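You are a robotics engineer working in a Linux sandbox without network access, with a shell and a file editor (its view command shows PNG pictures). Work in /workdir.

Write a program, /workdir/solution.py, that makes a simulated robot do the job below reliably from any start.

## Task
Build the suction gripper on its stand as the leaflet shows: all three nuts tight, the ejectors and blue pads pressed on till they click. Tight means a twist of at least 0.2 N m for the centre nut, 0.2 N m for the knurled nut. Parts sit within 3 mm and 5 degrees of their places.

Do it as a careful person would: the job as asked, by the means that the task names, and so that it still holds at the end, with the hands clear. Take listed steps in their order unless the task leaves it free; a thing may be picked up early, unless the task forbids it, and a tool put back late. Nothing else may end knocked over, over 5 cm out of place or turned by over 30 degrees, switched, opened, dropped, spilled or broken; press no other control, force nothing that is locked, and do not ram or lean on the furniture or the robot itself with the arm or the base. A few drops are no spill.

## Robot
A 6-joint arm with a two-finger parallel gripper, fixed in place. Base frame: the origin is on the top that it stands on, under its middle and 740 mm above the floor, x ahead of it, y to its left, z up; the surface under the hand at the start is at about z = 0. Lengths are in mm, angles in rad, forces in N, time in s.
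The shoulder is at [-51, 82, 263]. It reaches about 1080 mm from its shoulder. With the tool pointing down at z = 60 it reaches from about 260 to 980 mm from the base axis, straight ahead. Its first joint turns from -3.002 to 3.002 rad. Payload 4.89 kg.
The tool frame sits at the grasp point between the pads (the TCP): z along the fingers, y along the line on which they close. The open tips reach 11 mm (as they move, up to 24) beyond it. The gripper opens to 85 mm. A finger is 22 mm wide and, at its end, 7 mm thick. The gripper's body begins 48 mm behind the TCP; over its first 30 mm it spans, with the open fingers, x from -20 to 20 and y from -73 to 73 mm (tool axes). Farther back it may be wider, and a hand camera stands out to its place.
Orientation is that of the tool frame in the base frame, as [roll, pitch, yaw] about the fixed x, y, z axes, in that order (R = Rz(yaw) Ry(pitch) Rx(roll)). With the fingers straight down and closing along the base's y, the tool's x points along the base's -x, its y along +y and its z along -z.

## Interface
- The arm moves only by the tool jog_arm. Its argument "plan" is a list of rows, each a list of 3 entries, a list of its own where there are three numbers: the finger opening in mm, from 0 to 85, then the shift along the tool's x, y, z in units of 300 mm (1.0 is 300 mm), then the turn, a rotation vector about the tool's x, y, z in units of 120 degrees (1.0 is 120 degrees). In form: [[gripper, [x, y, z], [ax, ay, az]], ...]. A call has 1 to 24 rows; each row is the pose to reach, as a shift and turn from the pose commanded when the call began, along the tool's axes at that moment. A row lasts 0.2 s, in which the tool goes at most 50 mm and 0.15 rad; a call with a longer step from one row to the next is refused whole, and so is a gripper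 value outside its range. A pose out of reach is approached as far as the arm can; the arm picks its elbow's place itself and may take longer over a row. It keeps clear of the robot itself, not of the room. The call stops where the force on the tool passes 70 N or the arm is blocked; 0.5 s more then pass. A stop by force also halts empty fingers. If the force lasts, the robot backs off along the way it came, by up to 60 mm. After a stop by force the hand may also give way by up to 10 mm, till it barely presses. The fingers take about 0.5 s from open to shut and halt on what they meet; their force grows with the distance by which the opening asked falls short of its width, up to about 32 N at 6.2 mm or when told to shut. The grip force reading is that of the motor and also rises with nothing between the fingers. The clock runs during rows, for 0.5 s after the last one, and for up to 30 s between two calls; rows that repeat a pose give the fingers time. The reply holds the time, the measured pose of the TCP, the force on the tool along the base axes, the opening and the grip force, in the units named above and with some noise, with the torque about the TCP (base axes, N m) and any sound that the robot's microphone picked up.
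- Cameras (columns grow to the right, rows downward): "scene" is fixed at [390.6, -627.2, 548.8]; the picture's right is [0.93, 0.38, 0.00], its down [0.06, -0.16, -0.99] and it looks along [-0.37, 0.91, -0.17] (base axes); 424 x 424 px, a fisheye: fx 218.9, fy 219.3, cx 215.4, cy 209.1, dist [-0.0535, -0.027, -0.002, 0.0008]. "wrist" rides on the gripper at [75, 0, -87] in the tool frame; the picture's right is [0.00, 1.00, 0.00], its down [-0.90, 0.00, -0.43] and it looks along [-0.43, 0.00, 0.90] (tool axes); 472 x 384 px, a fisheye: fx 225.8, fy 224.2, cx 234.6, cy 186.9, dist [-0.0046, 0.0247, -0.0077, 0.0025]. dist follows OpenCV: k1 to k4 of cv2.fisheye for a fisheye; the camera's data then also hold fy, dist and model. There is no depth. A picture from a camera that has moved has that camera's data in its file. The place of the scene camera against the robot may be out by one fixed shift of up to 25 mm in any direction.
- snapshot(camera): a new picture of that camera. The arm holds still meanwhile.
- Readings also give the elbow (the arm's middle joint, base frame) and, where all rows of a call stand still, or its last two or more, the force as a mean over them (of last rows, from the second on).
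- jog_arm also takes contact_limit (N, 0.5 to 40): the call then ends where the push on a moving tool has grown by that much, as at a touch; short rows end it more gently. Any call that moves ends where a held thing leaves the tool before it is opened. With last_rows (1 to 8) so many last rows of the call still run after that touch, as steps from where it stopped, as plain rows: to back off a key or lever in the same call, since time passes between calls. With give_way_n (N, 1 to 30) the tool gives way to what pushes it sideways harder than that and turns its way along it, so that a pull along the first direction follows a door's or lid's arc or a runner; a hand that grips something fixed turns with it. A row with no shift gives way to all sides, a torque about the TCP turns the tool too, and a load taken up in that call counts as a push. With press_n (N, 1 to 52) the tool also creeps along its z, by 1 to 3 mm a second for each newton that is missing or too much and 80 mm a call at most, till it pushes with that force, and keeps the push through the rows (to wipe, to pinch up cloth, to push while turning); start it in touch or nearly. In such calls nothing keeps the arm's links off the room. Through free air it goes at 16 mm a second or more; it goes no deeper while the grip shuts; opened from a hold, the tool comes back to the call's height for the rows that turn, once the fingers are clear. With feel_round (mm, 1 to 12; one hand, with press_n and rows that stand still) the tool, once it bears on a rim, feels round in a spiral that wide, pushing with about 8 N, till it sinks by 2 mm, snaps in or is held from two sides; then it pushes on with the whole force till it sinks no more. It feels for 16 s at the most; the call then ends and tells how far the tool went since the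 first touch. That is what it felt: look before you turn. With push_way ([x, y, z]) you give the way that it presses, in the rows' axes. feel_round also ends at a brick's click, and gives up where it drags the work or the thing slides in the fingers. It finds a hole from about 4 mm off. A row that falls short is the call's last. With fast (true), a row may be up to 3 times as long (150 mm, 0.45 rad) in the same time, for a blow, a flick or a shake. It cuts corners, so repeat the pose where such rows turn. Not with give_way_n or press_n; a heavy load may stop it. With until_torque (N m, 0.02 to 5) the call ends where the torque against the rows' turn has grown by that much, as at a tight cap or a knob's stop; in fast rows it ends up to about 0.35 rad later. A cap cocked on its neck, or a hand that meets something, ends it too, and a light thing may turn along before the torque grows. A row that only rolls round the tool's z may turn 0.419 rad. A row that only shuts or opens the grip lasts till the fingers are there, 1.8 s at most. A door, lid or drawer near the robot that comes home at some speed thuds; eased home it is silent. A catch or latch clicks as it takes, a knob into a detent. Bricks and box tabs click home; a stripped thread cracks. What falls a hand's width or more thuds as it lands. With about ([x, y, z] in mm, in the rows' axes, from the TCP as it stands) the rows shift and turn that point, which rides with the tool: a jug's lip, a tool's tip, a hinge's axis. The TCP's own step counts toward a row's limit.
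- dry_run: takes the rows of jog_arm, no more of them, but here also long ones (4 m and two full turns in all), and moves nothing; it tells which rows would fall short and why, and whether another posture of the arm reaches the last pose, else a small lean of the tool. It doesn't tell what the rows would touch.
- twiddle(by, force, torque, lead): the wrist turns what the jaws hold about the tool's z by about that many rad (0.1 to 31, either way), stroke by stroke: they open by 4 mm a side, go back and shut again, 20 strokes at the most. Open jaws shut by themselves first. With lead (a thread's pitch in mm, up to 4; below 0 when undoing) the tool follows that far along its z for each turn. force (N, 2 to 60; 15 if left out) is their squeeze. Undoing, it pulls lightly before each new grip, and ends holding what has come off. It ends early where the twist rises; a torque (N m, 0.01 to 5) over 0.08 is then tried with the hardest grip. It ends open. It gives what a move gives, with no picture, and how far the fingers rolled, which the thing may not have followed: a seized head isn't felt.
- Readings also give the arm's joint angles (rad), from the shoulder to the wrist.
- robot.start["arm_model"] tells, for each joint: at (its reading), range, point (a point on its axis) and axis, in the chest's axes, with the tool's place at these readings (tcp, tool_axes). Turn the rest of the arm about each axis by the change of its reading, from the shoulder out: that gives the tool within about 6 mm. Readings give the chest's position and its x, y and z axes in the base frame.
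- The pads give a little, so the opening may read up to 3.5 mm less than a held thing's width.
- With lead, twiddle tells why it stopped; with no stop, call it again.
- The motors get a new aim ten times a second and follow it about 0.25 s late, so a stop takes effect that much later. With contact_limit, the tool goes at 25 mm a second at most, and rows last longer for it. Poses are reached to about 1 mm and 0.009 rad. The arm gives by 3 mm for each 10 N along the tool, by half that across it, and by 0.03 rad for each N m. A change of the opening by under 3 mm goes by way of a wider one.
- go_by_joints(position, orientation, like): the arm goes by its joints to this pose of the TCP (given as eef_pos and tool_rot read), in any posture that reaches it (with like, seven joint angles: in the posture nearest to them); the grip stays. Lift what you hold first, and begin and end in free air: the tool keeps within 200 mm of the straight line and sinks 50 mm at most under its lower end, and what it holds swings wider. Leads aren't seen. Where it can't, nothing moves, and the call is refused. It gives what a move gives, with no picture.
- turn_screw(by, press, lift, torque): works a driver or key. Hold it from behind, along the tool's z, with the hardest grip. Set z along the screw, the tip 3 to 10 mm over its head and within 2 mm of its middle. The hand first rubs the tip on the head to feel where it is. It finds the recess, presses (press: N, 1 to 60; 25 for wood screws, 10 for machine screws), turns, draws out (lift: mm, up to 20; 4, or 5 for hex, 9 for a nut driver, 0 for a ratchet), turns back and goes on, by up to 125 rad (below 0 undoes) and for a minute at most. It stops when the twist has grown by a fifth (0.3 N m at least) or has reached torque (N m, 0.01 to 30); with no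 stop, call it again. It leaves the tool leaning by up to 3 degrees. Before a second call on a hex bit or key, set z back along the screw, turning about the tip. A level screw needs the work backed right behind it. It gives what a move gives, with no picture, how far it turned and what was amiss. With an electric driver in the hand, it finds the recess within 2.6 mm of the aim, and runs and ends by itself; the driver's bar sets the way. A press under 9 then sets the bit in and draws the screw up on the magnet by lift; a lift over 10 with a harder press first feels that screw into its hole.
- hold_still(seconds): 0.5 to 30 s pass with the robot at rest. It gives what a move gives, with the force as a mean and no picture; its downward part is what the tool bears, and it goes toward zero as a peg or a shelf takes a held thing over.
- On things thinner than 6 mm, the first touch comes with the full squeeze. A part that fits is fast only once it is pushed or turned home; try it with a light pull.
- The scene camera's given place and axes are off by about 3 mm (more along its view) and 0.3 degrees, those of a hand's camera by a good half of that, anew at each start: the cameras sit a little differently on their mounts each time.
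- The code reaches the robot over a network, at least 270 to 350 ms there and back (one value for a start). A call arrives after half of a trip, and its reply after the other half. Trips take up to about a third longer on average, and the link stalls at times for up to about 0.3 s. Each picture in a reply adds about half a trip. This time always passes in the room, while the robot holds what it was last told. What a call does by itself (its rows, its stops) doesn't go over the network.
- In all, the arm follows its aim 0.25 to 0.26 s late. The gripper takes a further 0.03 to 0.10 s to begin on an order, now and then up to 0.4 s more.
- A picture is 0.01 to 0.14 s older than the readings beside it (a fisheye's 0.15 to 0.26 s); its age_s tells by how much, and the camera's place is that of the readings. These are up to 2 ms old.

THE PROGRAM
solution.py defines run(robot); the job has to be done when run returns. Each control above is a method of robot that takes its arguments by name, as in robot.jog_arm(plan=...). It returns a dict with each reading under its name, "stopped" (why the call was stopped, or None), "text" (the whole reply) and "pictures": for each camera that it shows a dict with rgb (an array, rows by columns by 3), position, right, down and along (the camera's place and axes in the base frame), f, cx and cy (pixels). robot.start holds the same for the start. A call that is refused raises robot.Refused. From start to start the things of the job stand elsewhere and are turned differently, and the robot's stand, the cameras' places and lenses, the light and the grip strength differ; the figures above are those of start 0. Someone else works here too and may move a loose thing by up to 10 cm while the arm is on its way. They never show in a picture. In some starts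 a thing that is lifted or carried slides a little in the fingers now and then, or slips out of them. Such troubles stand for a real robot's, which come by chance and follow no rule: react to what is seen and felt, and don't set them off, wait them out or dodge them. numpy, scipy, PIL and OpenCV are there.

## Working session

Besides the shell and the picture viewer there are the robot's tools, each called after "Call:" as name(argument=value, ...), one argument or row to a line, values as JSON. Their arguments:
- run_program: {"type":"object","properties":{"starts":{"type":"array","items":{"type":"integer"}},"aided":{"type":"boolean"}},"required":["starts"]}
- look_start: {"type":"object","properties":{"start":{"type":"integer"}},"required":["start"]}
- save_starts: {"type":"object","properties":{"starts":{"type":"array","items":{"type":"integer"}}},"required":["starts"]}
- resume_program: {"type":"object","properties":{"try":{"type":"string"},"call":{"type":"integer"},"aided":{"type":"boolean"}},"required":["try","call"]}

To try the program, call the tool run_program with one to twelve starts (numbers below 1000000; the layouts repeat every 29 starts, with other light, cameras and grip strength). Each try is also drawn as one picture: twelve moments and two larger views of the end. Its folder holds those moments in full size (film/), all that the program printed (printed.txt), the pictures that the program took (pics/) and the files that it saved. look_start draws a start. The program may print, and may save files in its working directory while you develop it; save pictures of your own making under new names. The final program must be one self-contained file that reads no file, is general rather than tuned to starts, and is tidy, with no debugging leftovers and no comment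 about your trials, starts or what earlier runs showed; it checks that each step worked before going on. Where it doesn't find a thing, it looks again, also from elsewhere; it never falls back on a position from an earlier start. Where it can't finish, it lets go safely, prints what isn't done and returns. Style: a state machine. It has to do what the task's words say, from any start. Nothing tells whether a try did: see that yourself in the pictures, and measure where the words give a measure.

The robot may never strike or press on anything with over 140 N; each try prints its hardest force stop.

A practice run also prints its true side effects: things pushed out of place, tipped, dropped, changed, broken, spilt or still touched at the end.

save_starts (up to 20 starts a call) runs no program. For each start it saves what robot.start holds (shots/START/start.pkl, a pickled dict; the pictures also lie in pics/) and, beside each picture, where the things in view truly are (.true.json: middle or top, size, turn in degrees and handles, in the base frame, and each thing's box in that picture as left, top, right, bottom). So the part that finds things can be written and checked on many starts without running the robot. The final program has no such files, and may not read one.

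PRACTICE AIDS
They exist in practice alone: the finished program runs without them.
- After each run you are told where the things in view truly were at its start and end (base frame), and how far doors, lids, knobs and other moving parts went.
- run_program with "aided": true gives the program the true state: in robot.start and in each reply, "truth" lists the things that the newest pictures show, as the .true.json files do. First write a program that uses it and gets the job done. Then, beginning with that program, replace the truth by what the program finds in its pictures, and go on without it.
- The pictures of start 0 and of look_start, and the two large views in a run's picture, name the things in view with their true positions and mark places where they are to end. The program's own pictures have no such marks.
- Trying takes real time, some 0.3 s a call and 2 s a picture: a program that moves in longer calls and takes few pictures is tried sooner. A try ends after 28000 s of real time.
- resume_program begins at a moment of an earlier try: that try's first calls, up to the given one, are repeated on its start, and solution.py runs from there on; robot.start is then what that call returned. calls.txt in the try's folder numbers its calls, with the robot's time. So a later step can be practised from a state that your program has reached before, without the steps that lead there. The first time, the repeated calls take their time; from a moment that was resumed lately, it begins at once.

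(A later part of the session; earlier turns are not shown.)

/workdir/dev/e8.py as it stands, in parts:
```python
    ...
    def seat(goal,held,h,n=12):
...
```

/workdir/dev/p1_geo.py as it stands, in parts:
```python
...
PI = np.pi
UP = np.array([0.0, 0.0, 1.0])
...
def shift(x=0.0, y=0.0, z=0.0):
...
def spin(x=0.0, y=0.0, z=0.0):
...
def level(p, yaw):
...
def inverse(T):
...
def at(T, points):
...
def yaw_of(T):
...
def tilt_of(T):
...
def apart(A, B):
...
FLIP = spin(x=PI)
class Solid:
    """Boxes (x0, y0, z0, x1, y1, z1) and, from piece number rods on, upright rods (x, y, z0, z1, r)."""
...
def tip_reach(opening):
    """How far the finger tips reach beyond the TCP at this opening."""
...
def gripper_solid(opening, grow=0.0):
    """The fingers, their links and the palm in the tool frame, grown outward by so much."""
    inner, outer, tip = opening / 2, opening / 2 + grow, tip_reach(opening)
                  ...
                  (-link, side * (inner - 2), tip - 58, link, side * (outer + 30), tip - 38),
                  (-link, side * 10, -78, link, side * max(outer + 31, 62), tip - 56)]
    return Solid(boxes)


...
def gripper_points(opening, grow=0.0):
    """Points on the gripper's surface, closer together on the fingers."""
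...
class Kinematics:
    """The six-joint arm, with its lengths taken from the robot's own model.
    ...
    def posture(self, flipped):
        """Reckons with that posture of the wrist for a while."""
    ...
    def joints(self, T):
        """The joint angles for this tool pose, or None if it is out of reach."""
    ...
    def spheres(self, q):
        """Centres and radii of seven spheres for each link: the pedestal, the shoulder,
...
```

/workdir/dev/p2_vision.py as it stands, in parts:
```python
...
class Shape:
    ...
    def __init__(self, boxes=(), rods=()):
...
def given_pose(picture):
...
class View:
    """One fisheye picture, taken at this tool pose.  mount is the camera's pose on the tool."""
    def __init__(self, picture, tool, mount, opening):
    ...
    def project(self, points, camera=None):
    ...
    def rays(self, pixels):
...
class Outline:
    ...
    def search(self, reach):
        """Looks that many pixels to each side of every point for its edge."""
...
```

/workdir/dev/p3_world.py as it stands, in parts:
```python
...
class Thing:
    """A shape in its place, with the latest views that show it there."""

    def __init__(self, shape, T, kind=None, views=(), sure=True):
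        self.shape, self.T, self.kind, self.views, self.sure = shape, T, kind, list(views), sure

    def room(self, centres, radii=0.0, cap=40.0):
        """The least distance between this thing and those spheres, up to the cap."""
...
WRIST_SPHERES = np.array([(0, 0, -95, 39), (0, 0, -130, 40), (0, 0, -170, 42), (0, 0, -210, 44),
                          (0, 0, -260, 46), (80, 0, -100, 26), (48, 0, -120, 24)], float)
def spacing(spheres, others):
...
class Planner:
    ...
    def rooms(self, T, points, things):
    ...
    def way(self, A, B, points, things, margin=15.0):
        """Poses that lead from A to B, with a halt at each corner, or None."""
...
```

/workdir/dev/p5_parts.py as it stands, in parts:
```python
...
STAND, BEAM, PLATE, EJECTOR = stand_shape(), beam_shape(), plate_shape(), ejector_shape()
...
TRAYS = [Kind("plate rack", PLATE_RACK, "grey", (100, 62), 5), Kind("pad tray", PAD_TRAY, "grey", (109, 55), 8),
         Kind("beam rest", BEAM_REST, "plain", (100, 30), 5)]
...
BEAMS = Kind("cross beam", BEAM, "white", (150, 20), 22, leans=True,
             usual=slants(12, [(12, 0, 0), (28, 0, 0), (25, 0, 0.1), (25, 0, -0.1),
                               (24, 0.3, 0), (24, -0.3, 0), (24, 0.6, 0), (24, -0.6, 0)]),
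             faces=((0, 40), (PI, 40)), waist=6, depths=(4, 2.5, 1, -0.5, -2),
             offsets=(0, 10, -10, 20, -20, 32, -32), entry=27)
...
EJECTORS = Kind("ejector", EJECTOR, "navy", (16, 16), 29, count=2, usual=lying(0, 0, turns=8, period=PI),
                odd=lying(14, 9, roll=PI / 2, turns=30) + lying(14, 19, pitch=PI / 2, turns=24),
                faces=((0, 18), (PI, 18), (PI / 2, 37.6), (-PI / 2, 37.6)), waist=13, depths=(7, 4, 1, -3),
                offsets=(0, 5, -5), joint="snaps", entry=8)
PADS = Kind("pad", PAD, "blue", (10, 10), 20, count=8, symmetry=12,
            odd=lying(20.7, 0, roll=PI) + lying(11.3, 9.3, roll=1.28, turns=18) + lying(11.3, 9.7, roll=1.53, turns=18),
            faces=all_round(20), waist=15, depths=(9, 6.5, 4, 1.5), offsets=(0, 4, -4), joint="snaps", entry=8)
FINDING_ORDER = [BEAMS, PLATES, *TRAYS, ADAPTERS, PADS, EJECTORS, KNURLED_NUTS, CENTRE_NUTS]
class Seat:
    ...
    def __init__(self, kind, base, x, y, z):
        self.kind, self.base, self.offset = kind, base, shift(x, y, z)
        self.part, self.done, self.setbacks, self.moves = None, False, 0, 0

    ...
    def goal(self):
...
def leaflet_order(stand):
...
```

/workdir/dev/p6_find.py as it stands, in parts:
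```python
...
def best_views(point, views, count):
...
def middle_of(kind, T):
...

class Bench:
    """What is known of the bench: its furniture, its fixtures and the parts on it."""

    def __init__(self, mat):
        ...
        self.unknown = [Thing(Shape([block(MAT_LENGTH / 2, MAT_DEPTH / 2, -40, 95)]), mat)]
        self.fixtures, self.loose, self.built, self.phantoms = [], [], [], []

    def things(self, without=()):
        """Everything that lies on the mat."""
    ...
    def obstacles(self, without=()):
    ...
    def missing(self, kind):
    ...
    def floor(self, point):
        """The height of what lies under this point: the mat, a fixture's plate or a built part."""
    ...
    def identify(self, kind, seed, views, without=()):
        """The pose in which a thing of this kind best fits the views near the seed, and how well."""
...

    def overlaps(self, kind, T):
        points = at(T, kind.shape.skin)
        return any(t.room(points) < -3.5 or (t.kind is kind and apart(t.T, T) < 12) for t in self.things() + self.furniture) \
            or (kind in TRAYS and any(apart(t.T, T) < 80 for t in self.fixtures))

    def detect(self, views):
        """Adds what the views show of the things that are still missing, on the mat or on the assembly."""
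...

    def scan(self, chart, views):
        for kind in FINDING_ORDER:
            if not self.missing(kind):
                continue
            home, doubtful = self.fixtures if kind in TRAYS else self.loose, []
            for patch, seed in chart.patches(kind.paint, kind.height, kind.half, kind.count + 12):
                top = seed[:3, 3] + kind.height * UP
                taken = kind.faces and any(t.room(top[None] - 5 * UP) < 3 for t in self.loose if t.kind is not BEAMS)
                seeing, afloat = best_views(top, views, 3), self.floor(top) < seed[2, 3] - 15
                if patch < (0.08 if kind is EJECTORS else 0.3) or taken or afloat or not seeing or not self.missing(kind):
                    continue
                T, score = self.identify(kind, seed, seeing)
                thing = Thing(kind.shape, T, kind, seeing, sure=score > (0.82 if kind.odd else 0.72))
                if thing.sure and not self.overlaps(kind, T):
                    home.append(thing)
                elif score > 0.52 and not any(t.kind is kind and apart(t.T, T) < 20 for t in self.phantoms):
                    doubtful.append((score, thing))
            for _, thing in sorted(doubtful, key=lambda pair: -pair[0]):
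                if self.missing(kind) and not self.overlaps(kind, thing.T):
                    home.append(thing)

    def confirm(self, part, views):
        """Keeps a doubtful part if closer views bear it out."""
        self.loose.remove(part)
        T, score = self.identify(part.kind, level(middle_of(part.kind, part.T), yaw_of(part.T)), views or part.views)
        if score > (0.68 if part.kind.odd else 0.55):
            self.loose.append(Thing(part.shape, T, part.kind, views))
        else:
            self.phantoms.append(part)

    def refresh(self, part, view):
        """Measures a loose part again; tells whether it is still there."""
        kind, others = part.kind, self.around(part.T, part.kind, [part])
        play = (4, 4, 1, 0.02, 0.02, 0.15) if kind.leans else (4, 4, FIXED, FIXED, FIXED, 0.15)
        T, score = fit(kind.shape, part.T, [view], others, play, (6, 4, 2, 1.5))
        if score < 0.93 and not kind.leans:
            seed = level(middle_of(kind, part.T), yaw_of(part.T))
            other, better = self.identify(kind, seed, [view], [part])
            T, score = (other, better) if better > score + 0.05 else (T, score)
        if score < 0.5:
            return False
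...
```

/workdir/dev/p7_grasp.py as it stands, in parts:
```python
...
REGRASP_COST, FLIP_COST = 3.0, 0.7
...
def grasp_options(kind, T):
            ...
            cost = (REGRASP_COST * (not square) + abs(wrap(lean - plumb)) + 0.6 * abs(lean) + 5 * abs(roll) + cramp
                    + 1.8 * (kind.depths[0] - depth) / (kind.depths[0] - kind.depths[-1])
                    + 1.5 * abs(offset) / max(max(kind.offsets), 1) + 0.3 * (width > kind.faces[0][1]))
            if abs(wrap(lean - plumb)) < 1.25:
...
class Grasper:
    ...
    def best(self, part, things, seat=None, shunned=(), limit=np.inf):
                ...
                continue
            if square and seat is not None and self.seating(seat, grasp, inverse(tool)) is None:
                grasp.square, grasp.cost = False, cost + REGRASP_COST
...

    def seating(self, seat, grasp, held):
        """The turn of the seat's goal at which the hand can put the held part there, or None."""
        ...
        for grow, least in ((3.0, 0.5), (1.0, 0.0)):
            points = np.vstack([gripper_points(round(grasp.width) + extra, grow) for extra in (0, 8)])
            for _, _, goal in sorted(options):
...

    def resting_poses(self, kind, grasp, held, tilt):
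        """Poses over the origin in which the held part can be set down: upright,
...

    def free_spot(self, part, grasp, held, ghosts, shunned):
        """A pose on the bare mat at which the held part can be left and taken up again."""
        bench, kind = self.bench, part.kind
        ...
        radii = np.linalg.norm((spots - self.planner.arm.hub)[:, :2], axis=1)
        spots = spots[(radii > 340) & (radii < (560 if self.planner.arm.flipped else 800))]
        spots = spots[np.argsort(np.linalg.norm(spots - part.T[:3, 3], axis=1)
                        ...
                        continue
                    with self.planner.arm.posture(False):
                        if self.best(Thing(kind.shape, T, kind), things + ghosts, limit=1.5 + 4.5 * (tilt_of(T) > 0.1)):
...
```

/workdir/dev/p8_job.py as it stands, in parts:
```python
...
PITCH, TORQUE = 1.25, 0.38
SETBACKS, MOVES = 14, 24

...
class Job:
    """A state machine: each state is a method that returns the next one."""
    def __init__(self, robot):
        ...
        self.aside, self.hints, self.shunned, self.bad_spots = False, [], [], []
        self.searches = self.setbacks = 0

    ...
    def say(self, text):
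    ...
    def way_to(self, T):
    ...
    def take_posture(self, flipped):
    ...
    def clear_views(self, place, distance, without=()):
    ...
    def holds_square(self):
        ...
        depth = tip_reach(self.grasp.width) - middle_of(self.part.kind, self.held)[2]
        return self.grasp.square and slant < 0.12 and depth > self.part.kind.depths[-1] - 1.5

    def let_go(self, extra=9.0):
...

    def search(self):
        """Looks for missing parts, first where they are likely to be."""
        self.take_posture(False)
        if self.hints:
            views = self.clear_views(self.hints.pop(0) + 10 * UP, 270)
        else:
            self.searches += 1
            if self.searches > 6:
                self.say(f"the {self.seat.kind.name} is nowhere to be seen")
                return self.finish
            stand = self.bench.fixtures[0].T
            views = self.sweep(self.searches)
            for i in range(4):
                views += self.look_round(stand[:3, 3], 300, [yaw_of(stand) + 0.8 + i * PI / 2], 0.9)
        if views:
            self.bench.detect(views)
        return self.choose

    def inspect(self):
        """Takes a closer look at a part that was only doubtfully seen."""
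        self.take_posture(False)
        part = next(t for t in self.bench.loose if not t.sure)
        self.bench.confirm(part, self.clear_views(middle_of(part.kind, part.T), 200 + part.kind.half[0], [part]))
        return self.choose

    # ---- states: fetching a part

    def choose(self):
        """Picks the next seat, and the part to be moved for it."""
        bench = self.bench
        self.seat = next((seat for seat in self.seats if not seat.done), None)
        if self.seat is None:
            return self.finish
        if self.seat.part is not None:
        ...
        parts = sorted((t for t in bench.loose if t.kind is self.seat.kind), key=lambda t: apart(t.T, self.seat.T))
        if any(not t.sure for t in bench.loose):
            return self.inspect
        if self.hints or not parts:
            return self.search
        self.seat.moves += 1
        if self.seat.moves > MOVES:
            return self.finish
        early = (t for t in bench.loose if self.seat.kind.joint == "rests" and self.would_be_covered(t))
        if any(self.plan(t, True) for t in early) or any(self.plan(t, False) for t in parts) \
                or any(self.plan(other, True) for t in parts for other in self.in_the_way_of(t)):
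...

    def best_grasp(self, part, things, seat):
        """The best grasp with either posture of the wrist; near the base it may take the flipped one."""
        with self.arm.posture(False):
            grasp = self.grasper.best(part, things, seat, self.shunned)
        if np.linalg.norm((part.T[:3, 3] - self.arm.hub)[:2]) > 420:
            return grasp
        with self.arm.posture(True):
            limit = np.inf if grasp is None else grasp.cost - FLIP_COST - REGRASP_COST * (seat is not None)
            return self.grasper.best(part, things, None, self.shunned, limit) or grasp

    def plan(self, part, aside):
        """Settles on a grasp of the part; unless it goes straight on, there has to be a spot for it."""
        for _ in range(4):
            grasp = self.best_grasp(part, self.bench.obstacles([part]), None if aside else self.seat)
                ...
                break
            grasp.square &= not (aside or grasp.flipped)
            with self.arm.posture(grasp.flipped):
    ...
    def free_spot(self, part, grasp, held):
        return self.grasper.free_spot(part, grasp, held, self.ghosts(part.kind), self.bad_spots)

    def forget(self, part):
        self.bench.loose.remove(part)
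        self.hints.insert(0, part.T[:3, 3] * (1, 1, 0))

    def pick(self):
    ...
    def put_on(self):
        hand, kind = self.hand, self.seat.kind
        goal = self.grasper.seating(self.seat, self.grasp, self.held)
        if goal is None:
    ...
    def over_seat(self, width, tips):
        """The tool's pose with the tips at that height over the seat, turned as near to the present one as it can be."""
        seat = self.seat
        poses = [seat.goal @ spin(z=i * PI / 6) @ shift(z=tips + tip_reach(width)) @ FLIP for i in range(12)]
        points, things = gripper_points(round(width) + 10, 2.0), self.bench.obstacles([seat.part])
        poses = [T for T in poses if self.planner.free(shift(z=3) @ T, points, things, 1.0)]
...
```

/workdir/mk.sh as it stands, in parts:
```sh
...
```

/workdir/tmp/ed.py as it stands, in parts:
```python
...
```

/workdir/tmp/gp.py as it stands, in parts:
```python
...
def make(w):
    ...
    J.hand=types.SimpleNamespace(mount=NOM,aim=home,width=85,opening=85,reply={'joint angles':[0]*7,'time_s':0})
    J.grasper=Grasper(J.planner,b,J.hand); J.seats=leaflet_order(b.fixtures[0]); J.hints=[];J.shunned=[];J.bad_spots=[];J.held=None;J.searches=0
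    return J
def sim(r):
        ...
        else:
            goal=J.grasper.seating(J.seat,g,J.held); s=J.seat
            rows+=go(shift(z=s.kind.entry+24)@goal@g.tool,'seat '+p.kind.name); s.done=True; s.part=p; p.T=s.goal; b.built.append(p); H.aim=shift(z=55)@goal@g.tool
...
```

View /workdir/tmp/a.png

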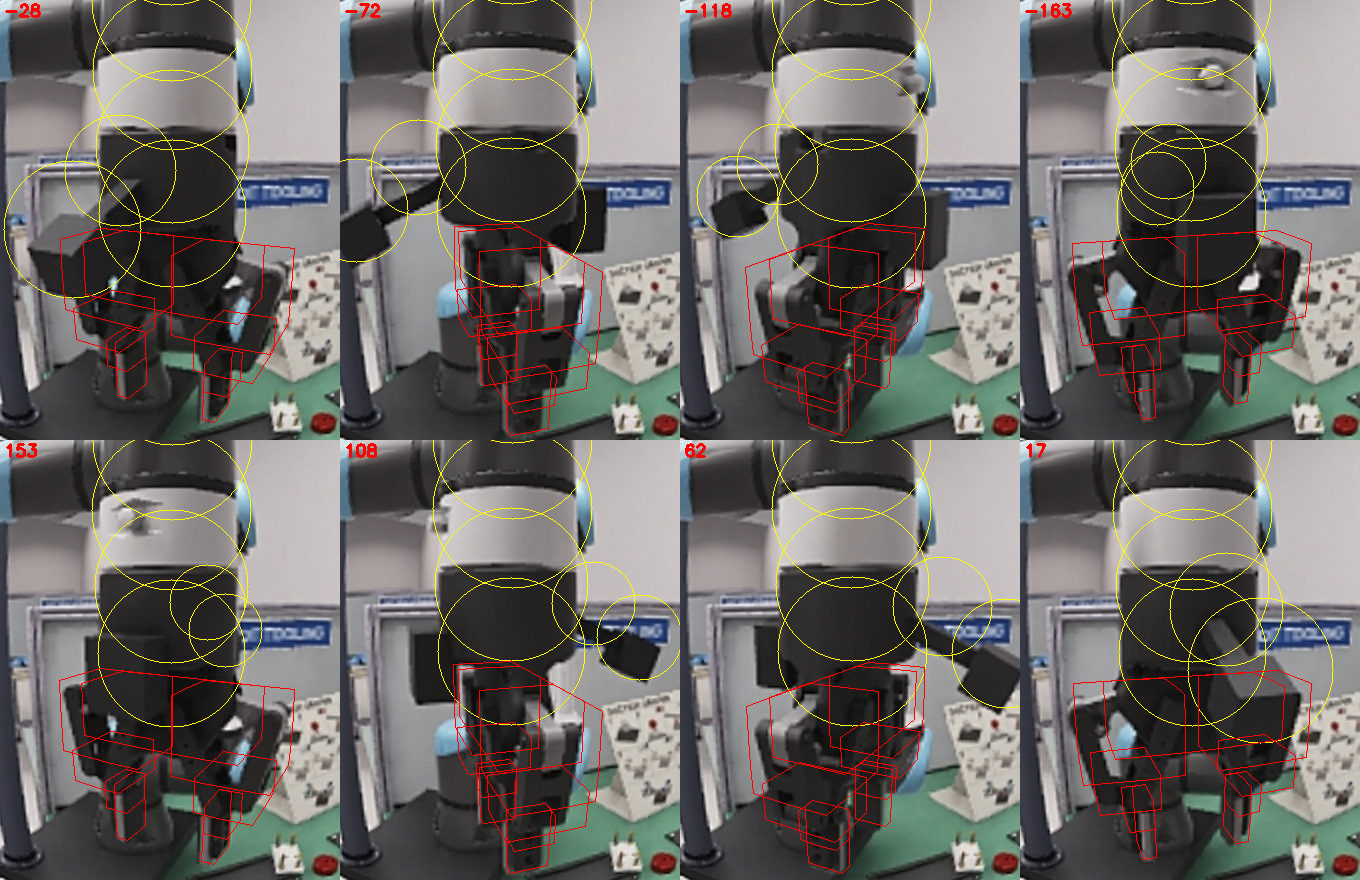

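```bash
cd /workdir && cat > tmp/t1.py <<'E'
exec(open('/workdir/tmp/lib.py').read())
out,start=pickle.load(open('runs/021_start0/e.pkl','rb')); 
VS=[View(pic,given_pose(pic),np.eye(4),50) for pic,T in out]
def pix(i,x,y):
    v,T=VS[i],out[i][1]; cc=v.project(at(T,(0,0,-90))); x0=int(cc[0]-85); y0=int(cc[1]-110)
    return np.array([(x-340*(i%4))/2+x0-0.5,(y-440*(i//4))/2+y0-0.5])
def onplane(i,x,y,axis,val):
    v,T=VS[i],out[i][1]; e=at(inverse(T),v.eye); r=T[:3,:3].T@v.rays(pix(i,x,y)); return e+r*(val-e[axis])/r[axis]
print('box',onplane(1,606,189,1,-17),onplane(1,604,252,1,-17),onplane(5,413,629,1,17),onplane(5,413,702,1,17))
print('box y',onplane(3,1178,200,0,-55),onplane(3,1257,197,0,-55),onplane(3,1180,278,0,-55),onplane(3,1252,272,0,-55))
print('tip',onplane(1,510,432,1,-32),onplane(1,548,432,1,-32),onplane(5,505,866,1,32),onplane(5,543,868,1,32),tip_reach(50))
print('cyl',onplane(1,442,220,1,0),onplane(1,577,215,1,0),onplane(1,440,130,1,0),onplane(1,577,130,1,0))
print('cam',onplane(1,340,225,1,0),onplane(1,355,262,1,-10),onplane(1,390,245,1,-10),onplane(5,662,650,1,0),onplane(5,648,682,1,10),onplane(5,612,668,1,10))
E
python3 tmp/t1.py | head; for s in 0 7 17 20; do python3 -c "
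import json,glob
f=sorted(glob.glob('/workdir/runs/*_start$s/pics/000_wrist.json'))[-1]; d=json.load(open(f)); print(d['position'],d['along'])"; done
```

```text
box [ -46.04  -17.   -108.1 ] [-46.21 -17.   -74.42] [ -52.66   17.   -110.36] [-53.99  17.   -76.28]
box y [ -55.    -22.69 -108.51] [ -55.    10.9 -108.6] [-55.   -22.08 -77.31] [-55.     9.53 -76.88]
tip [ 11.17 -32.    18.61] [-11.12 -32.    24.19] [-13.87  32.    15.19] [ 8.26 32.   22.08] 20.94787426097801
cyl [ 36.86   0.   -93.15] [-37.69   0.   -92.22] [  37.25    0.   -138.11] [ -37.03    0.   -138.98]
cam [ 88.76   0.   -93.34] [ 81.77 -10.   -76.77] [ 64.02 -10.   -84.1 ] [ 97.93   0.   -91.8 ] [ 80.95  10.   -74.94] [ 55.16  10.   -84.87]
[177.1, 489.4, 463.2] [0.4317, 0.0018, -0.902]
[510.7, 267.4, 392.0] [0.4313, -0.0004, -0.9022]
[-101.5, 560.9, 402.7] [0.4303, -0.0009, -0.9027]
[396.6, 199.2, 464.6] [0.4314, 0.0006, -0.9021]
```

```bash
cd /workdir && python3 - <<'E'
exec(open('tmp/ed.py').read())
sub(1,'''                  (-link, side * 10, -78, link, side * max(outer + 31, 62), tip - 56)]
    return Solid(boxes)''','''                  (-link, side * 10, -78, link, side * max(outer + 31, 62), tip - 56)]
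    return Solid(boxes + [(-55 - grow, -18 - grow, -112, -38, 18 + grow, -76)])''')
sub(1,'"""The fingers, their links and the palm in the tool frame, grown outward by so much."""','"""The palm, the fingers, their links and the plug in the tool frame, grown outward by so much."""')
E
grep start23 tmp/gp.out | cut -c1-400; cat > tmp/t1.py <<'E'
exec(open('/workdir/tmp/gp.py').read().split("if __name__")[0])
for r in ('012_start23','010_start28'):
    w=W[r]; st=[T for n,T in w['things'] if n=='stand'][0]; arm=Kinematics(w['start']); print(r,'stand',st[:3,3],np.degrees(yaw_of(st)),'hub',arm.hub, 'leaflet',at(inverse(st),w['L'][:3,3]))
    for n,T in w['things']:
        if n=='pad': print('  ',T[:3,3],at(inverse(st),T[:3,3])[:2],round(np.degrees(tilt_of(T))),round(np.linalg.norm((T[:3,3]-arm.hub)[:2])))
    for s in leaflet_order(Thing(STAND,st))[-8:]: print(round(np.linalg.norm((s.T[:3,3]-arm.hub)[:2])),end=' ')
E
python3 tmp/t1.py | head -30
```

```text
012_start23 cpu 2265 rows 480 ['EARLY pad p2.2', 'FLIP', 'regrasp centr0.0', 'unflip', 'FLIP', 'regrasp knurl0.0', 'unflip', 'regrasp pad3.0', 'slow91', 'regrasp pad3.0', 'slow97', 'regrasp pad3.0', 'slow94', 'regrasp pad3.0', 'slow82', 'regrasp pad3.0', 'slow90', 'regrasp pad3.0', 'slow106', 'regrasp pad3.0', 'slow110', 'regrasp pad3.0', 'slow92', 'regrasp pad3.0', 'slow91', 'regrasp pad3.0', 'sl
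012_start23 stand [276.11 400.16   0.62] 89.93755926949672 hub [ 60.1   0.  262.9] leaflet [ -6.56 219.07  -0.28]
   [387.5  857.85   0.6 ] [ 457.82 -110.89] 0 918
   [353.98 789.92   0.43] [389.85 -77.44] 0 843
   [443.58 877.71   0.44] [ 477.74 -166.95] 0 958
   [172.13 737.05   0.17] [336.78 104.35] 0 746
   [ 73.64 682.46   0.26] [282.08 202.78] 0 683
   [454.46 674.53   0.25] [ 274.56 -178.05] 0 781
   [131.76 655.32   0.18] [255.01 144.63] 0 659
   [493.88 687.91   0.11] [ 287.99 -217.46] 0 813
373 309 398 338 571 532 602 564 010_start28 stand [513.37 194.84   0.66] 44.90487561903564 hub [ 60.9  -0.3 262.8] leaflet [-55.68 185.82  -0.65]
   [829.68 555.46   0.03] [478.61  32.13] 0 949
   [828.04 332.31   0.19] [ 319.92 -124.78] 0 836
   [705.51 362.4    8.26] [254.37 -16.96] 0 740
   [681.09 256.52  -0.08] [162.33 -74.72] 0 671
   [713.83 415.52   8.45] [297.77  14.79] 0 774
   [510.94 324.86  -0.06] [90.06 93.81] 0 555
   [628.93 287.35  -0.08] [147.16 -16.06] 0 637
   [633.54 308.96  20.93] [165.68  -4.  ] 180 651
395 345 423 376 609 578 641 611 
```

```bash
cd /workdir && cat > tmp/t1.py <<'E'
exec(open('/workdir/tmp/gp.py').read().split("if __name__")[0])
J=make(W['012_start23']); s=J.seats[-7]; arm=J.arm
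for fl in (False,True):
  arm.flipped=fl
  for rise in (0,45,75):
    for k in (0,3,6,9):
        T=shift(z=rise)@s.goal@spin(z=k*PI/6)@shift(z=6+24)@FLIP
        q=arm.joints(T)
        if q is None: print(fl,rise,k,None); continue
        links=arm.spheres(q); trunk, forearm, wrist = links[:3].reshape(-1, 4), links[4], links[5:].reshape(-1, 4)
        head = np.c_[at(T, WRIST_SPHERES[:, :3]), WRIST_SPHERES[:, 3]]
        if k in(0,6): print(fl,rise,k,q,round(spacing(head,trunk)),round(spacing(wrist,trunk)),round(spacing(head,forearm)))
print(arm.limits)
print(sorted((round(min(np.linalg.norm((s.T[:3,3]-Kinematics(w['start']).hub)[:2]) for s in make(w).seats)),r[9:]) for r,w in W.items()))
E
python3 tmp/t1.py | head -40
```

```text
False 0 0 [ 0.56 -0.2   2.61  2.41  1.57  2.13] 175 64 65
False 0 6 [ 0.56 -0.2   2.61  2.41  1.57 -1.01] 146 64 65
False 45 0 [ 0.56 -0.33  2.53  2.2   1.57  2.13] 176 90 65
False 45 6 [ 0.56 -0.33  2.53  2.2   1.57 -1.01] 148 90 65
False 75 0 [ 0.56 -0.4   2.48  2.08  1.57  2.13] 180 107 65
False 75 6 [ 0.56 -0.4   2.48  2.08  1.57 -1.01] 153 107 65
True 0 0 [ 0.56  0.26  2.13 -0.76 -1.57 -1.01] 122 125 44
True 0 6 [ 0.56  0.26  2.13 -0.76 -1.57  2.13] 122 125 44
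True 45 0 [ 0.56  0.18  2.08 -0.89 -1.57 -1.01] 132 133 40
True 45 6 [ 0.56  0.18  2.08 -0.89 -1.57  2.13] 132 133 40
True 75 0 [ 0.56  0.13  2.04 -0.97 -1.57 -1.01] 138 139 38
True 75 6 [ 0.56  0.13  2.04 -0.97 -1.57  2.13] 138 139 38
[[-2.97  2.97]
 [-1.66  1.95]
 [ 0.03  2.86]
 [-1.15  4.76]
 [-2.97  2.97]
 [-3.05  3.05]]
[(309, '23'), (329, '16'), (330, '25'), (330, '6'), (331, '20'), (331, '8'), (344, '7'), (345, '21'), (345, '28'), (378, '0'), (391, '12'), (391, '19'), (392, '10'), (392, '14'), (392, '24'), (392, '5'), (393, '15'), (393, '9'), (396, '1'), (396, '26'), (396, '27'), (397, '11'), (397, '22'), (397, '4'), (398, '17'), (398, '18'), (444, '2'), (444, '32')]
```

```bash
cd /workdir && cat > tmp/t1.py <<'E'
exec(open('/workdir/tmp/gp.py').read().split("if __name__")[0])
J=make(W['012_start23']); arm=J.arm; b=J.bench
for n in (-8,-7,-6,-5):
    b.built=[Thing(s.kind.shape,s.T,s.kind) for s in J.seats[:n]]; s=J.seats[n]
    th=b.obstacles(b.loose)
    for k in range(0,12,2):
        T=s.goal@spin(z=k*PI/6)@shift(z=6+24)@FLIP
        r=J.planner.rooms(T,np.vstack([gripper_points(20+e,1.0) for e in (0,8)]),th)
        print(n,k,r is not None and [(t.kind.name if t.kind else 'furn%d'%b.furniture.index(t),round(float(x),1)) for t,x in zip(th,r) if x<3])
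E
python3 tmp/t1.py | head -40
```

```text
-8 0 []
-8 2 []
-8 4 []
-8 6 []
-8 8 []
-8 10 False
-7 0 []
-7 2 []
-7 4 []
-7 6 []
-7 8 []
-7 10 False
-6 0 []
-6 2 [('pad', -0.2)]
-6 4 [('pad', -0.2)]
-6 6 []
-6 8 [('pad', -0.2)]
-6 10 False
-5 0 []
-5 2 [('pad', -0.2)]
-5 4 [('pad', -0.2)]
-5 6 []
-5 8 [('pad', -0.2)]
-5 10 [('pad', -0.2)]
```

```bash
cd /workdir && cat > tmp/t1.py <<'E'
exec(open('/workdir/tmp/gp.py').read().split("if __name__")[0])
r='012_start23'
import signal
old=Job.plan
def plan(J,part,aside):
    t=time.process_time(); ok=old(J,part,aside)
    print(J.seats.index(J.seat),part.kind.name,part.T[:3,3],aside,ok,ok and (round(J.grasp.cost,1),J.grasp.square),round(time.process_time()-t),flush=True)
    if time.process_time()-t>40:
        g=J.grasp; s=J.seat; th=J.bench.obstacles(J.bench.loose)
        for k in range(0,12):
          for rise in (0,75):
            T=shift(z=rise)@s.goal@spin(z=k*PI/6)@shift(z=6+24)@FLIP
            rr=J.planner.rooms(T,np.vstack([gripper_points(20+e,1.0) for e in (0,8)]),th)
            print(k,rr is not None and [(t.kind.name if t.kind else 'furn%d'%J.bench.furniture.index(t),round(float(x),1)) for t,x in zip(th,rr) if x<3],end=';')
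        sys.exit()
    return ok
Job.plan=plan; sim(r)
E
OMP_NUM_THREADS=1 timeout 400 python3 tmp/t1.py | tail -8 | cut -c1-1500
```

```text
5 knurled nut [378.22 247.64   0.15] False True (np.float64(0.0), True) 0
6 knurled nut [169.7  192.4   -0.55] False True (np.float64(0.0), False) 1
6 knurled nut [161.63 329.32   0.18] False True (np.float64(0.0), True) 1
7 ejector [452.52 594.09  -0.3 ] False True (np.float64(0.1), True) 0
8 ejector [445.36 773.     0.35] False True (np.float64(0.1), True) 0
9 pad [454.46 674.53   0.25] False True (np.float64(0.0), True) 0
10 pad [131.76 655.32   0.18] False True (np.float64(3.0), False) 83
0 [];0 [('furn0', -56.5), ('furn1', -11.4)];1 [];1 [('furn0', -56.5), ('furn1', -11.4)];2 [];2 [('furn0', -56.5), ('furn1', -11.4)];3 [];3 [('furn0', -56.5), ('furn1', -11.4)];4 [];4 [('furn0', -56.5), ('furn1', -11.4)];5 [];5 [('furn0', -56.5), ('furn1', -11.4)];6 [];6 [('furn0', -56.5), ('furn1', -11.4)];7 [];7 [('furn0', -56.5), ('furn1', -11.4)];8 [];8 [('furn0', -56.5), ('furn1', -11.4)];9 [];9 [('furn0', -56.5), ('furn1', -11.4)];10 False;10 False;11 [];11 [('furn0', -56.5), ('furn1', -11.4)];
```

```bash
cd /workdir && python3 - <<'E'
exec(open('tmp/ed.py').read())
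# seat posture
sub(5,"self.part, self.done, self.setbacks, self.moves = None, False, 0, 0","self.part, self.done, self.flipped, self.setbacks, self.moves = None, False, False, 0, 0")
span(8,"    def best_grasp(self","    def plan(self",'''    def best_grasp(self, part, things, seat):
        """The best grasp with either posture of the wrist; only one in the seat's posture goes straight on."""
        wanted, best, limit = seat is not None and seat.flipped, None, np.inf
        near = np.linalg.norm((part.T[:3, 3] - self.arm.hub)[:2]) < (600 if wanted else 420)
        for flipped in (wanted, not wanted):
            if near or not flipped:
                with self.arm.posture(flipped):
                    best = self.grasper.best(part, things, seat if flipped == wanted else None, self.shunned, limit) or best
            if best is not None:
                limit = best.cost - FLIP_COST - REGRASP_COST * (seat is not None)
        return best

''')
sub(8,"grasp.square &= not (aside or grasp.flipped)","grasp.square &= not aside and grasp.flipped == self.seat.flipped")
sub(8,"""        return self.grasper.free_spot(part, grasp, held, self.ghosts(part.kind), self.bad_spots)""",
"""        flipped = self.seat.flipped and part.kind is self.seat.kind
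        return self.grasper.free_spot(part, grasp, held, self.ghosts(part.kind), self.bad_spots, flipped)""")
sub(7,'''    def free_spot(self, part, grasp, held, ghosts, shunned):
        """A pose on the bare mat at which the held part can be left and taken up again."""''','''    def free_spot(self, part, grasp, held, ghosts, shunned, flipped):
        """A pose on the bare mat at which the held part can be left, and taken up again in that posture."""''')
sub(7,"(560 if self.planner.arm.flipped else 800)","(560 if flipped or self.planner.arm.flipped else 800)")
sub(7,"with self.planner.arm.posture(False):","with self.planner.arm.posture(flipped):")
sub(7,'''    def resting_poses(self''','''    def needs_flip(self, seat):
        """Whether the seat is in reach only with the wrist flipped."""
        kind, reached = seat.kind, []
        (face, width), depth = kind.faces[0], kind.depths[0]
        tool = spin(z=face) @ shift(z=kind.waist) @ FLIP @ shift(z=depth - tip_reach(width))
        for flipped in (False, True):
            with self.planner.arm.posture(flipped):
                reached.append(self.seating(seat, width, inverse(tool)) is not None)
        return reached == [False, True]

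    def resting_poses(self''')
sub(7,"def seating(self, seat, grasp, held):","def seating(self, seat, width, held):")
sub(7,"points = np.vstack([gripper_points(round(grasp.width) + extra, grow) for extra in (0, 8)])","points = np.vstack([gripper_points(round(width) + extra, grow) for extra in (0, 8)])")
sub(7,"self.seating(seat, grasp, inverse(tool))","self.seating(seat, width, inverse(tool))")
sub(8,"goal = self.grasper.seating(self.seat, self.grasp, self.held)","goal = self.grasper.seating(self.seat, self.grasp.width, self.held)")
sub(8,"""        self.seat.moves += 1
""","""        self.seat.moves += 1
        self.seat.flipped = self.grasper.needs_flip(self.seat)
""")
sub(8,"""        seat = self.seat
        poses = [seat.goal @ spin(z=i * PI / 6)""","""        seat = self.seat
        self.take_posture(seat.flipped)
        poses = [seat.goal @ spin(z=i * PI / 6)""")
sub('tmp/gp.py',"J.grasper.seating(J.seat,g,J.held)","J.grasper.seating(J.seat,g.width,J.held)")
E
OMP_NUM_THREADS=1 timeout 500 python3 tmp/gp.py 23 16 | cut -c1-400
```

```text
012_start16 cpu 25 rows 489 ['EARLY pad p0.0', 'EARLY pad0.0', 'EARLY eject0.0', 'FLIP', 'regrasp knurl0.0', 'unflip', 'pad1.2', 'regrasp pad3.5']
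012_start23 cpu 35 rows 696 ['EARLY pad p2.2', 'FLIP', 'regrasp centr0.0', 'unflip', 'FLIP', 'regrasp knurl0.0', 'unflip', 'regrasp pad0.0', 'FLIP', 'unflip', 'regrasp pad0.0', 'FLIP', 'unflip', 'regrasp pad3.3']
```

```bash
cd /workdir && for r in runs/020*; do echo $r; grep -A12 "slipped out" $r/log.txt | grep "slipped\|detect\|SAY" | cut -c1-150 | head -14; done 2>&1 | head -50
```

```text
runs/020_start12
  110.8 SAY put_aside: the pad plate slipped out of the fingers
  126.8   detect 2 [('pad plate', array([382.56, 193.91,  -0.25]), 0)]
runs/020_start13
  534.5 SAY put_on: the pad plate slipped out of the fingers
  547.9 SAY fasten: the pad plate isn't in its seat
  554.6   detect 2 [('pad plate', array([416.14, 222.73,   0.64]), 0)]
  631.0 SAY pick: the pad plate slipped out of the fingers
  637.4   detect 2 [('pad plate', array([ 351.07, -253.15,   -1.04]), 0)]
  656.1 SAY put_on: the pad plate slipped out of the fingers
  662.1   detect 2 [('pad plate', array([ 412.04, -231.18,   -1.28]), 0)]
runs/020_start14
  249.7 SAY put_on: the cross beam slipped out of the fingers
  257.4   detect 2 [('cross beam', array([675.81, 161.55,  13.18]), 5)]
runs/020_start17
runs/020_start7
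runs/020_start9
  279.7 SAY put_on: the flange adapter slipped out of the fingers
  285.8   detect 2 [('flange adapter', array([493.58,  12.76,  -0.  ]), 0)]
  623.5 SAY put_on: the pad plate slipped out of the fingers
  635.0   detect 2 [('pad plate', array([410.28, -45.57,   1.9 ]), 1)]
  714.9 SAY put_on: the knurled nut slipped out of the fingers
  721.3   detect 2 [('knurled nut', array([397.58, 242.19,   0.  ]), 0)]
```

```bash
cd /workdir && python3 - <<'E'
exec(open('tmp/ed.py').read())
sub(3,"""    def __init__(self, shape, T, kind=None, views=(), sure=True):
        self.shape, self.T, self.kind, self.views, self.sure = shape, T, kind, list(views), sure
""","""    def __init__(self, shape, T, kind=None, views=()):
        self.shape, self.T, self.kind, self.views = shape, T, kind, list(views)
""")
sub(6,"""        self.fixtures, self.loose, self.built, self.phantoms = [], [], [], []
""","""        self.fixtures, self.loose, self.built = [], [], []
        self.doubts, self.phantoms = [], []
""")
span(6,"    def overlaps(self","    def detect(self",'''    def overlaps(self, kind, T):
        points = at(T, kind.shape.skin)
        return any(t.room(points) < -3.5 or same_spot(t, kind, T, 17) for t in self.things() + self.furniture) \\
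            or (kind in TRAYS and any(apart(t.T, T) < 80 for t in self.fixtures))

''')
sub(6,'''class Bench:
''','''def same_spot(thing, kind, T, distance):
    return thing.kind is kind and np.linalg.norm(middle_of(kind, thing.T) - middle_of(kind, T)) < distance


class Bench:
''')
span(6,"    def scan(self","    def refresh(self",'''    def scan(self, chart, views):
        for kind in FINDING_ORDER:
            patches = chart.patches(kind.paint, kind.height, kind.half, kind.count + 12) if self.missing(kind) else []
            doubts = []
            for patch, seed in patches:
                top = seed[:3, 3] + kind.height * UP
                taken = kind.faces and any(t.room(top[None] - 5 * UP) < 3 for t in self.loose if t.kind is not BEAMS)
                seeing, afloat = best_views(top, views, 3), self.floor(top) < seed[2, 3] - 15
                if patch < (0.08 if kind is EJECTORS else 0.3) or taken or afloat or not seeing or not self.missing(kind):
                    continue
                T, score = self.identify(kind, seed, seeing)
                if score > 0.48 and not self.overlaps(kind, T) and not any(same_spot(t, kind, T, 10) for t in self.phantoms):
                    if score > (0.82 if kind.odd else 0.72):
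                        self.add(Thing(kind.shape, T, kind, seeing))
                    else:
                        doubts.append((score, Thing(kind.shape, T, kind, seeing)))
            doubts = [thing for _, thing in sorted(doubts, key=lambda pair: -pair[0])]
            if kind not in TRAYS:
                self.doubts += doubts[:self.missing(kind) + 2]
            elif doubts and self.missing(kind):
                self.add(doubts[0])

    def add(self, thing):
        (self.fixtures if thing.kind in TRAYS else self.loose).append(thing)

    def open_doubts(self):
        """The doubtful sightings that may still be of a missing part."""
        self.doubts = [d for d in self.doubts if self.missing(d.kind) and not self.overlaps(d.kind, d.T)
                       and not any(same_spot(t, d.kind, d.T, 10) for t in self.phantoms)]
        return self.doubts

    def confirm(self, part, views, lenience):
        """Takes a doubtful sighting for a part if closer views bear it out."""
        kind, views = part.kind, views or part.views
        T, score = self.identify(kind, level(middle_of(kind, part.T), yaw_of(part.T)), views)
        if score + lenience > (0.66 if kind.joint == "screws" else 0.52) and not self.overlaps(kind, T):
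            self.add(Thing(part.shape, T, kind, views))
        else:
            self.phantoms.append(part)

''')
sub(7,"""+ 1.8 * (kind.depths[0] - depth) / (kind.depths[0] - kind.depths[-1])
""","""+ 1.8 * (kind.depths[0] - depth) / (kind.depths[0] - kind.depths[-1]) + 2.5 * (depth == kind.depths[-1])
""")
sub(5,"self.part, self.done, self.flipped, self.setbacks, self.moves = None, False, False, 0, 0","""self.part, self.done, self.flipped = None, False, False
        self.setbacks = self.moves = self.sweeps = 0""")
sub(8,"self.searches = self.setbacks = 0","self.setbacks, self.first_width = 0, 0.0")
sub(8,"SETBACKS, MOVES = 14, 24","SETBACKS, MOVES, SWEEPS = 20, 30, 5")
span(8,"    def search(self)","    # ---- states: fetching",'''    def search(self):
        """Looks for missing parts, first where they are likely to be."""
        self.take_posture(False)
        if self.hints:
            views = self.clear_views(self.hints.pop(0) + 10 * UP, 270)
        else:
            self.seat.sweeps += 1
            if self.seat.sweeps > SWEEPS:
                self.say(f"the {self.seat.kind.name} is nowhere to be seen")
                return self.finish
            if self.seat.sweeps % 2 == 0:
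                self.bench.phantoms = []
            stand = self.bench.fixtures[0].T
            views = self.sweep(self.seat.sweeps)
            for i in range(4):
                views += self.look_round(stand[:3, 3], 300, [yaw_of(stand) + 0.8 * self.seat.sweeps + i * PI / 2], 0.9)
        if views:
            self.bench.detect(views)
        return self.choose

    def inspect(self):
        """Takes a closer look at a part that was only doubtfully seen."""
        self.take_posture(False)
        part = self.bench.doubts.pop(0)
        self.bench.loose.append(part)
        try:
            views = self.clear_views(middle_of(part.kind, part.T), 200 + part.kind.half[0], [part])
        finally:
            self.bench.loose.remove(part)
        self.bench.confirm(part, views, 0.04 * self.seat.sweeps)
        return self.choose

''')
sub(8,"""        if any(not t.sure for t in bench.loose):
            return self.inspect
        if self.hints or not parts:
            return self.search
        self.seat.moves += 1
        self.seat.flipped = self.grasper.needs_flip(self.seat)
        if self.seat.moves > MOVES:
            return self.finish
""","""        if bench.open_doubts():
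            return self.inspect
        if self.hints:
            return self.search
        self.seat.moves += 1
        self.seat.flipped = self.grasper.needs_flip(self.seat)
        if self.seat.moves > MOVES:
            return self.finish
        if not parts:
            covers = (t for t in bench.loose if t.kind.leans and middle_of(t.kind, t.T)[2] > t.kind.waist + 2.5)
            return self.pick if self.seat.sweeps and any(self.plan(t, True) for t in covers) else self.search
""")
sub(8,"""        return self.grasp.square and slant < 0.12 and depth > self.part.kind.depths[-1] - 1.5
""","""        return self.grasp.square and slant < 0.12 and depth > self.part.kind.depths[-1] - 1.5 \\
            and abs(self.hand.width - self.first_width) < 2.5
""")
sub(8,"""        self.bench.loose.remove(part)
        self.held = shift(""","""        self.bench.loose.remove(part)
        self.first_width = hand.width
        self.held = shift(""")
sub('tmp/gp.py',"J.searches=0","J.setbacks=0")
E
cat > tmp/mc.py <<'E'
exec(open('/workdir/tmp/gp.py').read().split("if __name__")[0])
def trial(seed):
    rnd=np.random.default_rng(seed); r=RUNS[rnd.integers(len(RUNS))]; J=make(W[r]); b=J.bench; H=J.hand
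    n=int(rnd.choice([0,1,2,3,4,5,6,7,8,9,11,13,15,16])); kind=J.seats[n].kind
    if len(sys.argv)>3:
        n=int(rnd.choice([i for i,s in enumerate(J.seats) if s.kind.name.startswith(sys.argv[3]) and (sys.argv[3]!='pad' or s.kind is PADS)])); kind=J.seats[n].kind
    for s in J.seats[:n]:
        s.done=True; s.part=Thing(s.kind.shape,s.T,s.kind); b.built.append(s.part)
        p=[t for t in b.loose if t.kind is s.kind]
        if p: b.loose.remove(p[0])
    st=b.fixtures[0].T
    b.loose=[t for t in b.loose if t.kind is not kind and (np.abs(at(inverse(st),t.T[:3,3])[:2])>(200,110)).any()]
    for _ in range(500):
        xy=at(st,(*rnd.uniform(-1,1,2)*(190,110),0)) if rnd.random()<0.75 else at(W[r]['L'],(rnd.uniform(-200,200),rnd.uniform(-40,-8),0))
        o=np.eye(4) if not kind.odd or rnd.random()<0.25 else kind.odd[0] if rnd.random()<0.3 else kind.odd[rnd.integers(len(kind.odd))]
        deck=rnd.random()<0.3 and not kind.leans
        z=b.floor(np.r_[xy[:2],100 if deck else 5])
        T=level((*xy[:2],z),rnd.uniform(0,7))@o; pts=at(T,kind.shape.skin)
        if all(t.room(pts)>-0.6 for t in b.obstacles()): break
    part=Thing(kind.shape,T,kind); b.loose.append(part); out=[]; t0=time.process_time()
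    tag=f"{seed} {r[9:]} seat{n} {kind.name} at {np.round(at(inverse(st),middle_of(kind,T)))} tilt {np.degrees(tilt_of(T)):.0f}"
    ok=False
    for k in range(6):
        try: s=J.choose()
        except Setback as e: out.append('FAIL '+str(e)); break
        g,p=J.grasp,J.part; T=p.T@g.tool; H.opening=H.width=g.opening
        if g.flipped!=J.arm.flipped:
            H.follow=lambda way:setattr(H,'aim',way[-1]); H.swing=lambda T,j:(setattr(H,'aim',T),H.reply.update({'joint angles':[0,0,0,0,0,-1 if g.flipped else 1,0]}))
            J.take_posture(g.flipped)
        if J.way_to(T@shift(z=-g.back)) is None: out.append('NOWAY')
        b.loose.remove(p); J.held=inverse(g.tool); H.aim=T@g.way_out[-1]
        out.append(f"{p.kind.name[:5]}{g.cost:.1f}")
        if g.square: ok=True; break
        spot=J.free_spot(p,g,J.held); p.T=spot; b.loose.append(p); H.aim=spot@g.tool@shift(z=-55); J.held=None
    print('ok  ' if ok and 'NOWAY' not in out else 'BAD ',tag,out,'cpu %.0f'%(time.process_time()-t0),flush=True)
if __name__=='__main__':
    import multiprocessing as mp
    with mp.Pool(2) as p: p.map(trial,range(int(sys.argv[1]),int(sys.argv[2])),1)
E
./mk.sh dev/dbg.py; OMP_NUM_THREADS=1 timeout 560 python3 tmp/mc.py 0 150 > tmp/mc.out 2>&1; grep -c ^ok tmp/mc.out; grep -v ^ok tmp/mc.out | cut -c1-150 | head -50
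```

```text
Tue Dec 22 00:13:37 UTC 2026
78
BAD  1 15 seat7 ejector at [95.  9. 20.] tilt 90 ["FAIL the ejector can't be grasped"] cpu 0
BAD  0 25 seat8 ejector at [-175. -107.    8.] tilt 90 ["FAIL the ejector can't be grasped"] cpu 1
BAD  6 14 seat7 ejector at [-50. -28.  19.] tilt 90 ["FAIL the ejector can't be grasped"] cpu 0
BAD  8 22 seat4 pad plate at [-139.  -38.    3.] tilt 0 ["FAIL the pad plate can't be grasped"] cpu 3
BAD  10 23 seat16 pad at [125. -77.   5.] tilt 180 ["FAIL the pad can't be grasped"] cpu 6
BAD  15 28 seat9 pad at [-114.  141.    5.] tilt 180 ["FAIL the pad can't be grasped"] cpu 13
BAD  16 17 seat7 ejector at [-153.  -34.    8.] tilt 90 ["FAIL the ejector can't be grasped"] cpu 0
BAD  19 18 seat5 knurled nut at [-113.  162.   14.] tilt 90 ["FAIL the knurled nut can't be grasped"] cpu 3
BAD  20 26 seat3 pad plate at [-144.    5.    4.] tilt 0 ["FAIL the pad plate can't be grasped"] cpu 15
BAD  21 9 seat11 pad at [ 83. -89.  12.] tilt 73 ["FAIL the pad can't be grasped"] cpu 2
BAD  22 23 seat5 knurled nut at [-156.   34.   13.] tilt 90 ["FAIL the knurled nut can't be grasped"] cpu 1
BAD  23 1 seat9 pad at [-139.  -82.   10.] tilt 73 ["FAIL the pad can't be grasped"] cpu 3
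BAD  26 26 seat6 knurled nut at [-164.   47.   14.] tilt 90 ["FAIL the knurled nut can't be grasped"] cpu 5
BAD  27 0 seat9 pad at [ 80. 136.   5.] tilt 180 ["FAIL the pad can't be grasped"] cpu 10
BAD  31 17 seat15 pad at [-125.  148.    9.] tilt 73 ["FAIL the pad can't be grasped"] cpu 2
BAD  32 26 seat2 centre nut at [-47. -39.  24.] tilt 90 ["FAIL the centre nut can't be grasped"] cpu 3
BAD  30 2 seat3 pad plate at [-155.   20.    3.] tilt 0 ["FAIL the pad plate can't be grasped"] cpu 22
BAD  37 5 seat9 pad at [-166.   41.   10.] tilt 88 ["FAIL the pad can't be grasped"] cpu 5
BAD  38 7 seat6 knurled nut at [84. 30.  4.] tilt 180 ["FAIL the knurled nut can't be grasped"] cpu 3
BAD  40 17 seat11 pad at [164. -98.   9.] tilt 88 ["FAIL the pad can't be grasped"] cpu 2
BAD  41 20 seat16 pad at [-51. 165.   8.] tilt 88 ["FAIL the pad can't be grasped"] cpu 3
BAD  45 27 seat8 ejector at [100.  68.  17.] tilt 90 ["FAIL the ejector can't be grasped"] cpu 1
BAD  46 16 seat15 pad at [-86.  27.   5.] tilt 180 ["FAIL the pad can't be grasped"] cpu 9
BAD  43 16 seat9 pad at [-182.   75.    5.] tilt 180 ["FAIL the pad can't be grasped"] cpu 12
BAD  48 4 seat5 knurled nut at [ 5. 43. 24.] tilt 90 ["FAIL the knurled nut can't be grasped"] cpu 2
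BAD  49 1 seat5 knurled nut at [-41.  27.  14.] tilt 180 ["FAIL the knurled nut can't be grasped"] cpu 11
BAD  51 11 seat16 pad at [-93. -61.   5.] tilt 180 ["FAIL the pad can't be grasped"] cpu 6
BAD  57 1 seat9 pad at [130. -35.   5.] tilt 180 ["FAIL the pad can't be grasped"] cpu 4
BAD  56 11 seat11 pad at [183.  49.   5.] tilt 180 ["FAIL the pad can't be grasped"] cpu 10
BAD  58 16 seat4 pad plate at [-137.    6.    4.] tilt 0 ["FAIL the pad plate can't be grasped"] cpu 2
BAD  62 14 seat8 ejector at [106. -46.   8.] tilt 90 ["FAIL the ejector can't be grasped"] cpu 0
BAD  61 12 seat5 knurled nut at [ 38. 200.  13.] tilt 90 ["FAIL the knurled nut can't be grasped"] cpu 2
BAD  64 16 seat16 pad at [-165.  -40.    5.] tilt 180 ["FAIL the pad can't be grasped"] cpu 9
BAD  67 23 seat5 knurled nut at [  5. -45.  24.] tilt 90 ["FAIL the knurled nut can't be grasped"] cpu 2
BAD  68 15 seat6 knurled nut at [ 62. 151.  14.] tilt 90 ["FAIL the knurled nut can't be grasped"] cpu 2
BAD  70 20 seat5 knurled nut at [-68. 102.  12.] tilt 90 ["FAIL the knurled nut can't be grasped"] cpu 4
BAD  74 6 seat15 pad at [65. 40. 20.] tilt 73 ["FAIL the pad can't be grasped"] cpu 2
BAD  78 22 seat5 knurled nut at [ 27. 199.  13.] tilt 90 ["FAIL the knurled nut can't be grasped"] cpu 2
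BAD  82 22 seat16 pad at [-123.  203.    9.] tilt 73 ["FAIL the pad can't be grasped"] cpu 4
BAD  80 27 seat11 pad at [-176.   21.    4.] tilt 180 ["FAIL the pad can't be grasped"] cpu 14
BAD  87 19 seat7 ejector at [-36. 164.   8.] tilt 90 ["FAIL the ejector can't be grasped"] cpu 0
BAD  86 28 seat8 ejector at [ 43. -29.  19.] tilt 90 ["FAIL the ejector can't be grasped"] cpu 1
BAD  89 26 seat8 ejector at [ 81. 125.   9.] tilt 90 ["FAIL the ejector can't be grasped"] cpu 1
BAD  88 16 seat2 centre nut at [-167.  -29.   14.] tilt 90 ["FAIL the centre nut can't be grasped"] cpu 5
BAD  93 28 seat16 pad at [-241.  158.    5.] tilt 180 ["FAIL the pad can't be grasped"] cpu 7
BAD  91 22 seat3 pad plate at [149. -22.   3.] tilt 0 ["FAIL the pad plate can't be grasped"] cpu 18
BAD  99 28 seat7 ejector at [  5. 104.  18.] tilt 90 ["FAIL the ejector can't be grasped"] cpu 1
BAD  101 9 seat16 pad at [109.  24.  12.] tilt 88 ["FAIL the pad can't be grasped"] cpu 0
BAD  105 8 seat8 ejector at [-161.  145.    8.] tilt 90 ["FAIL the ejector can't be grasped"] cpu 1
BAD  106 17 seat16 pad at [-143.   -8.    5.] tilt 180 ["FAIL the pad can't be grasped"] cpu 4
```

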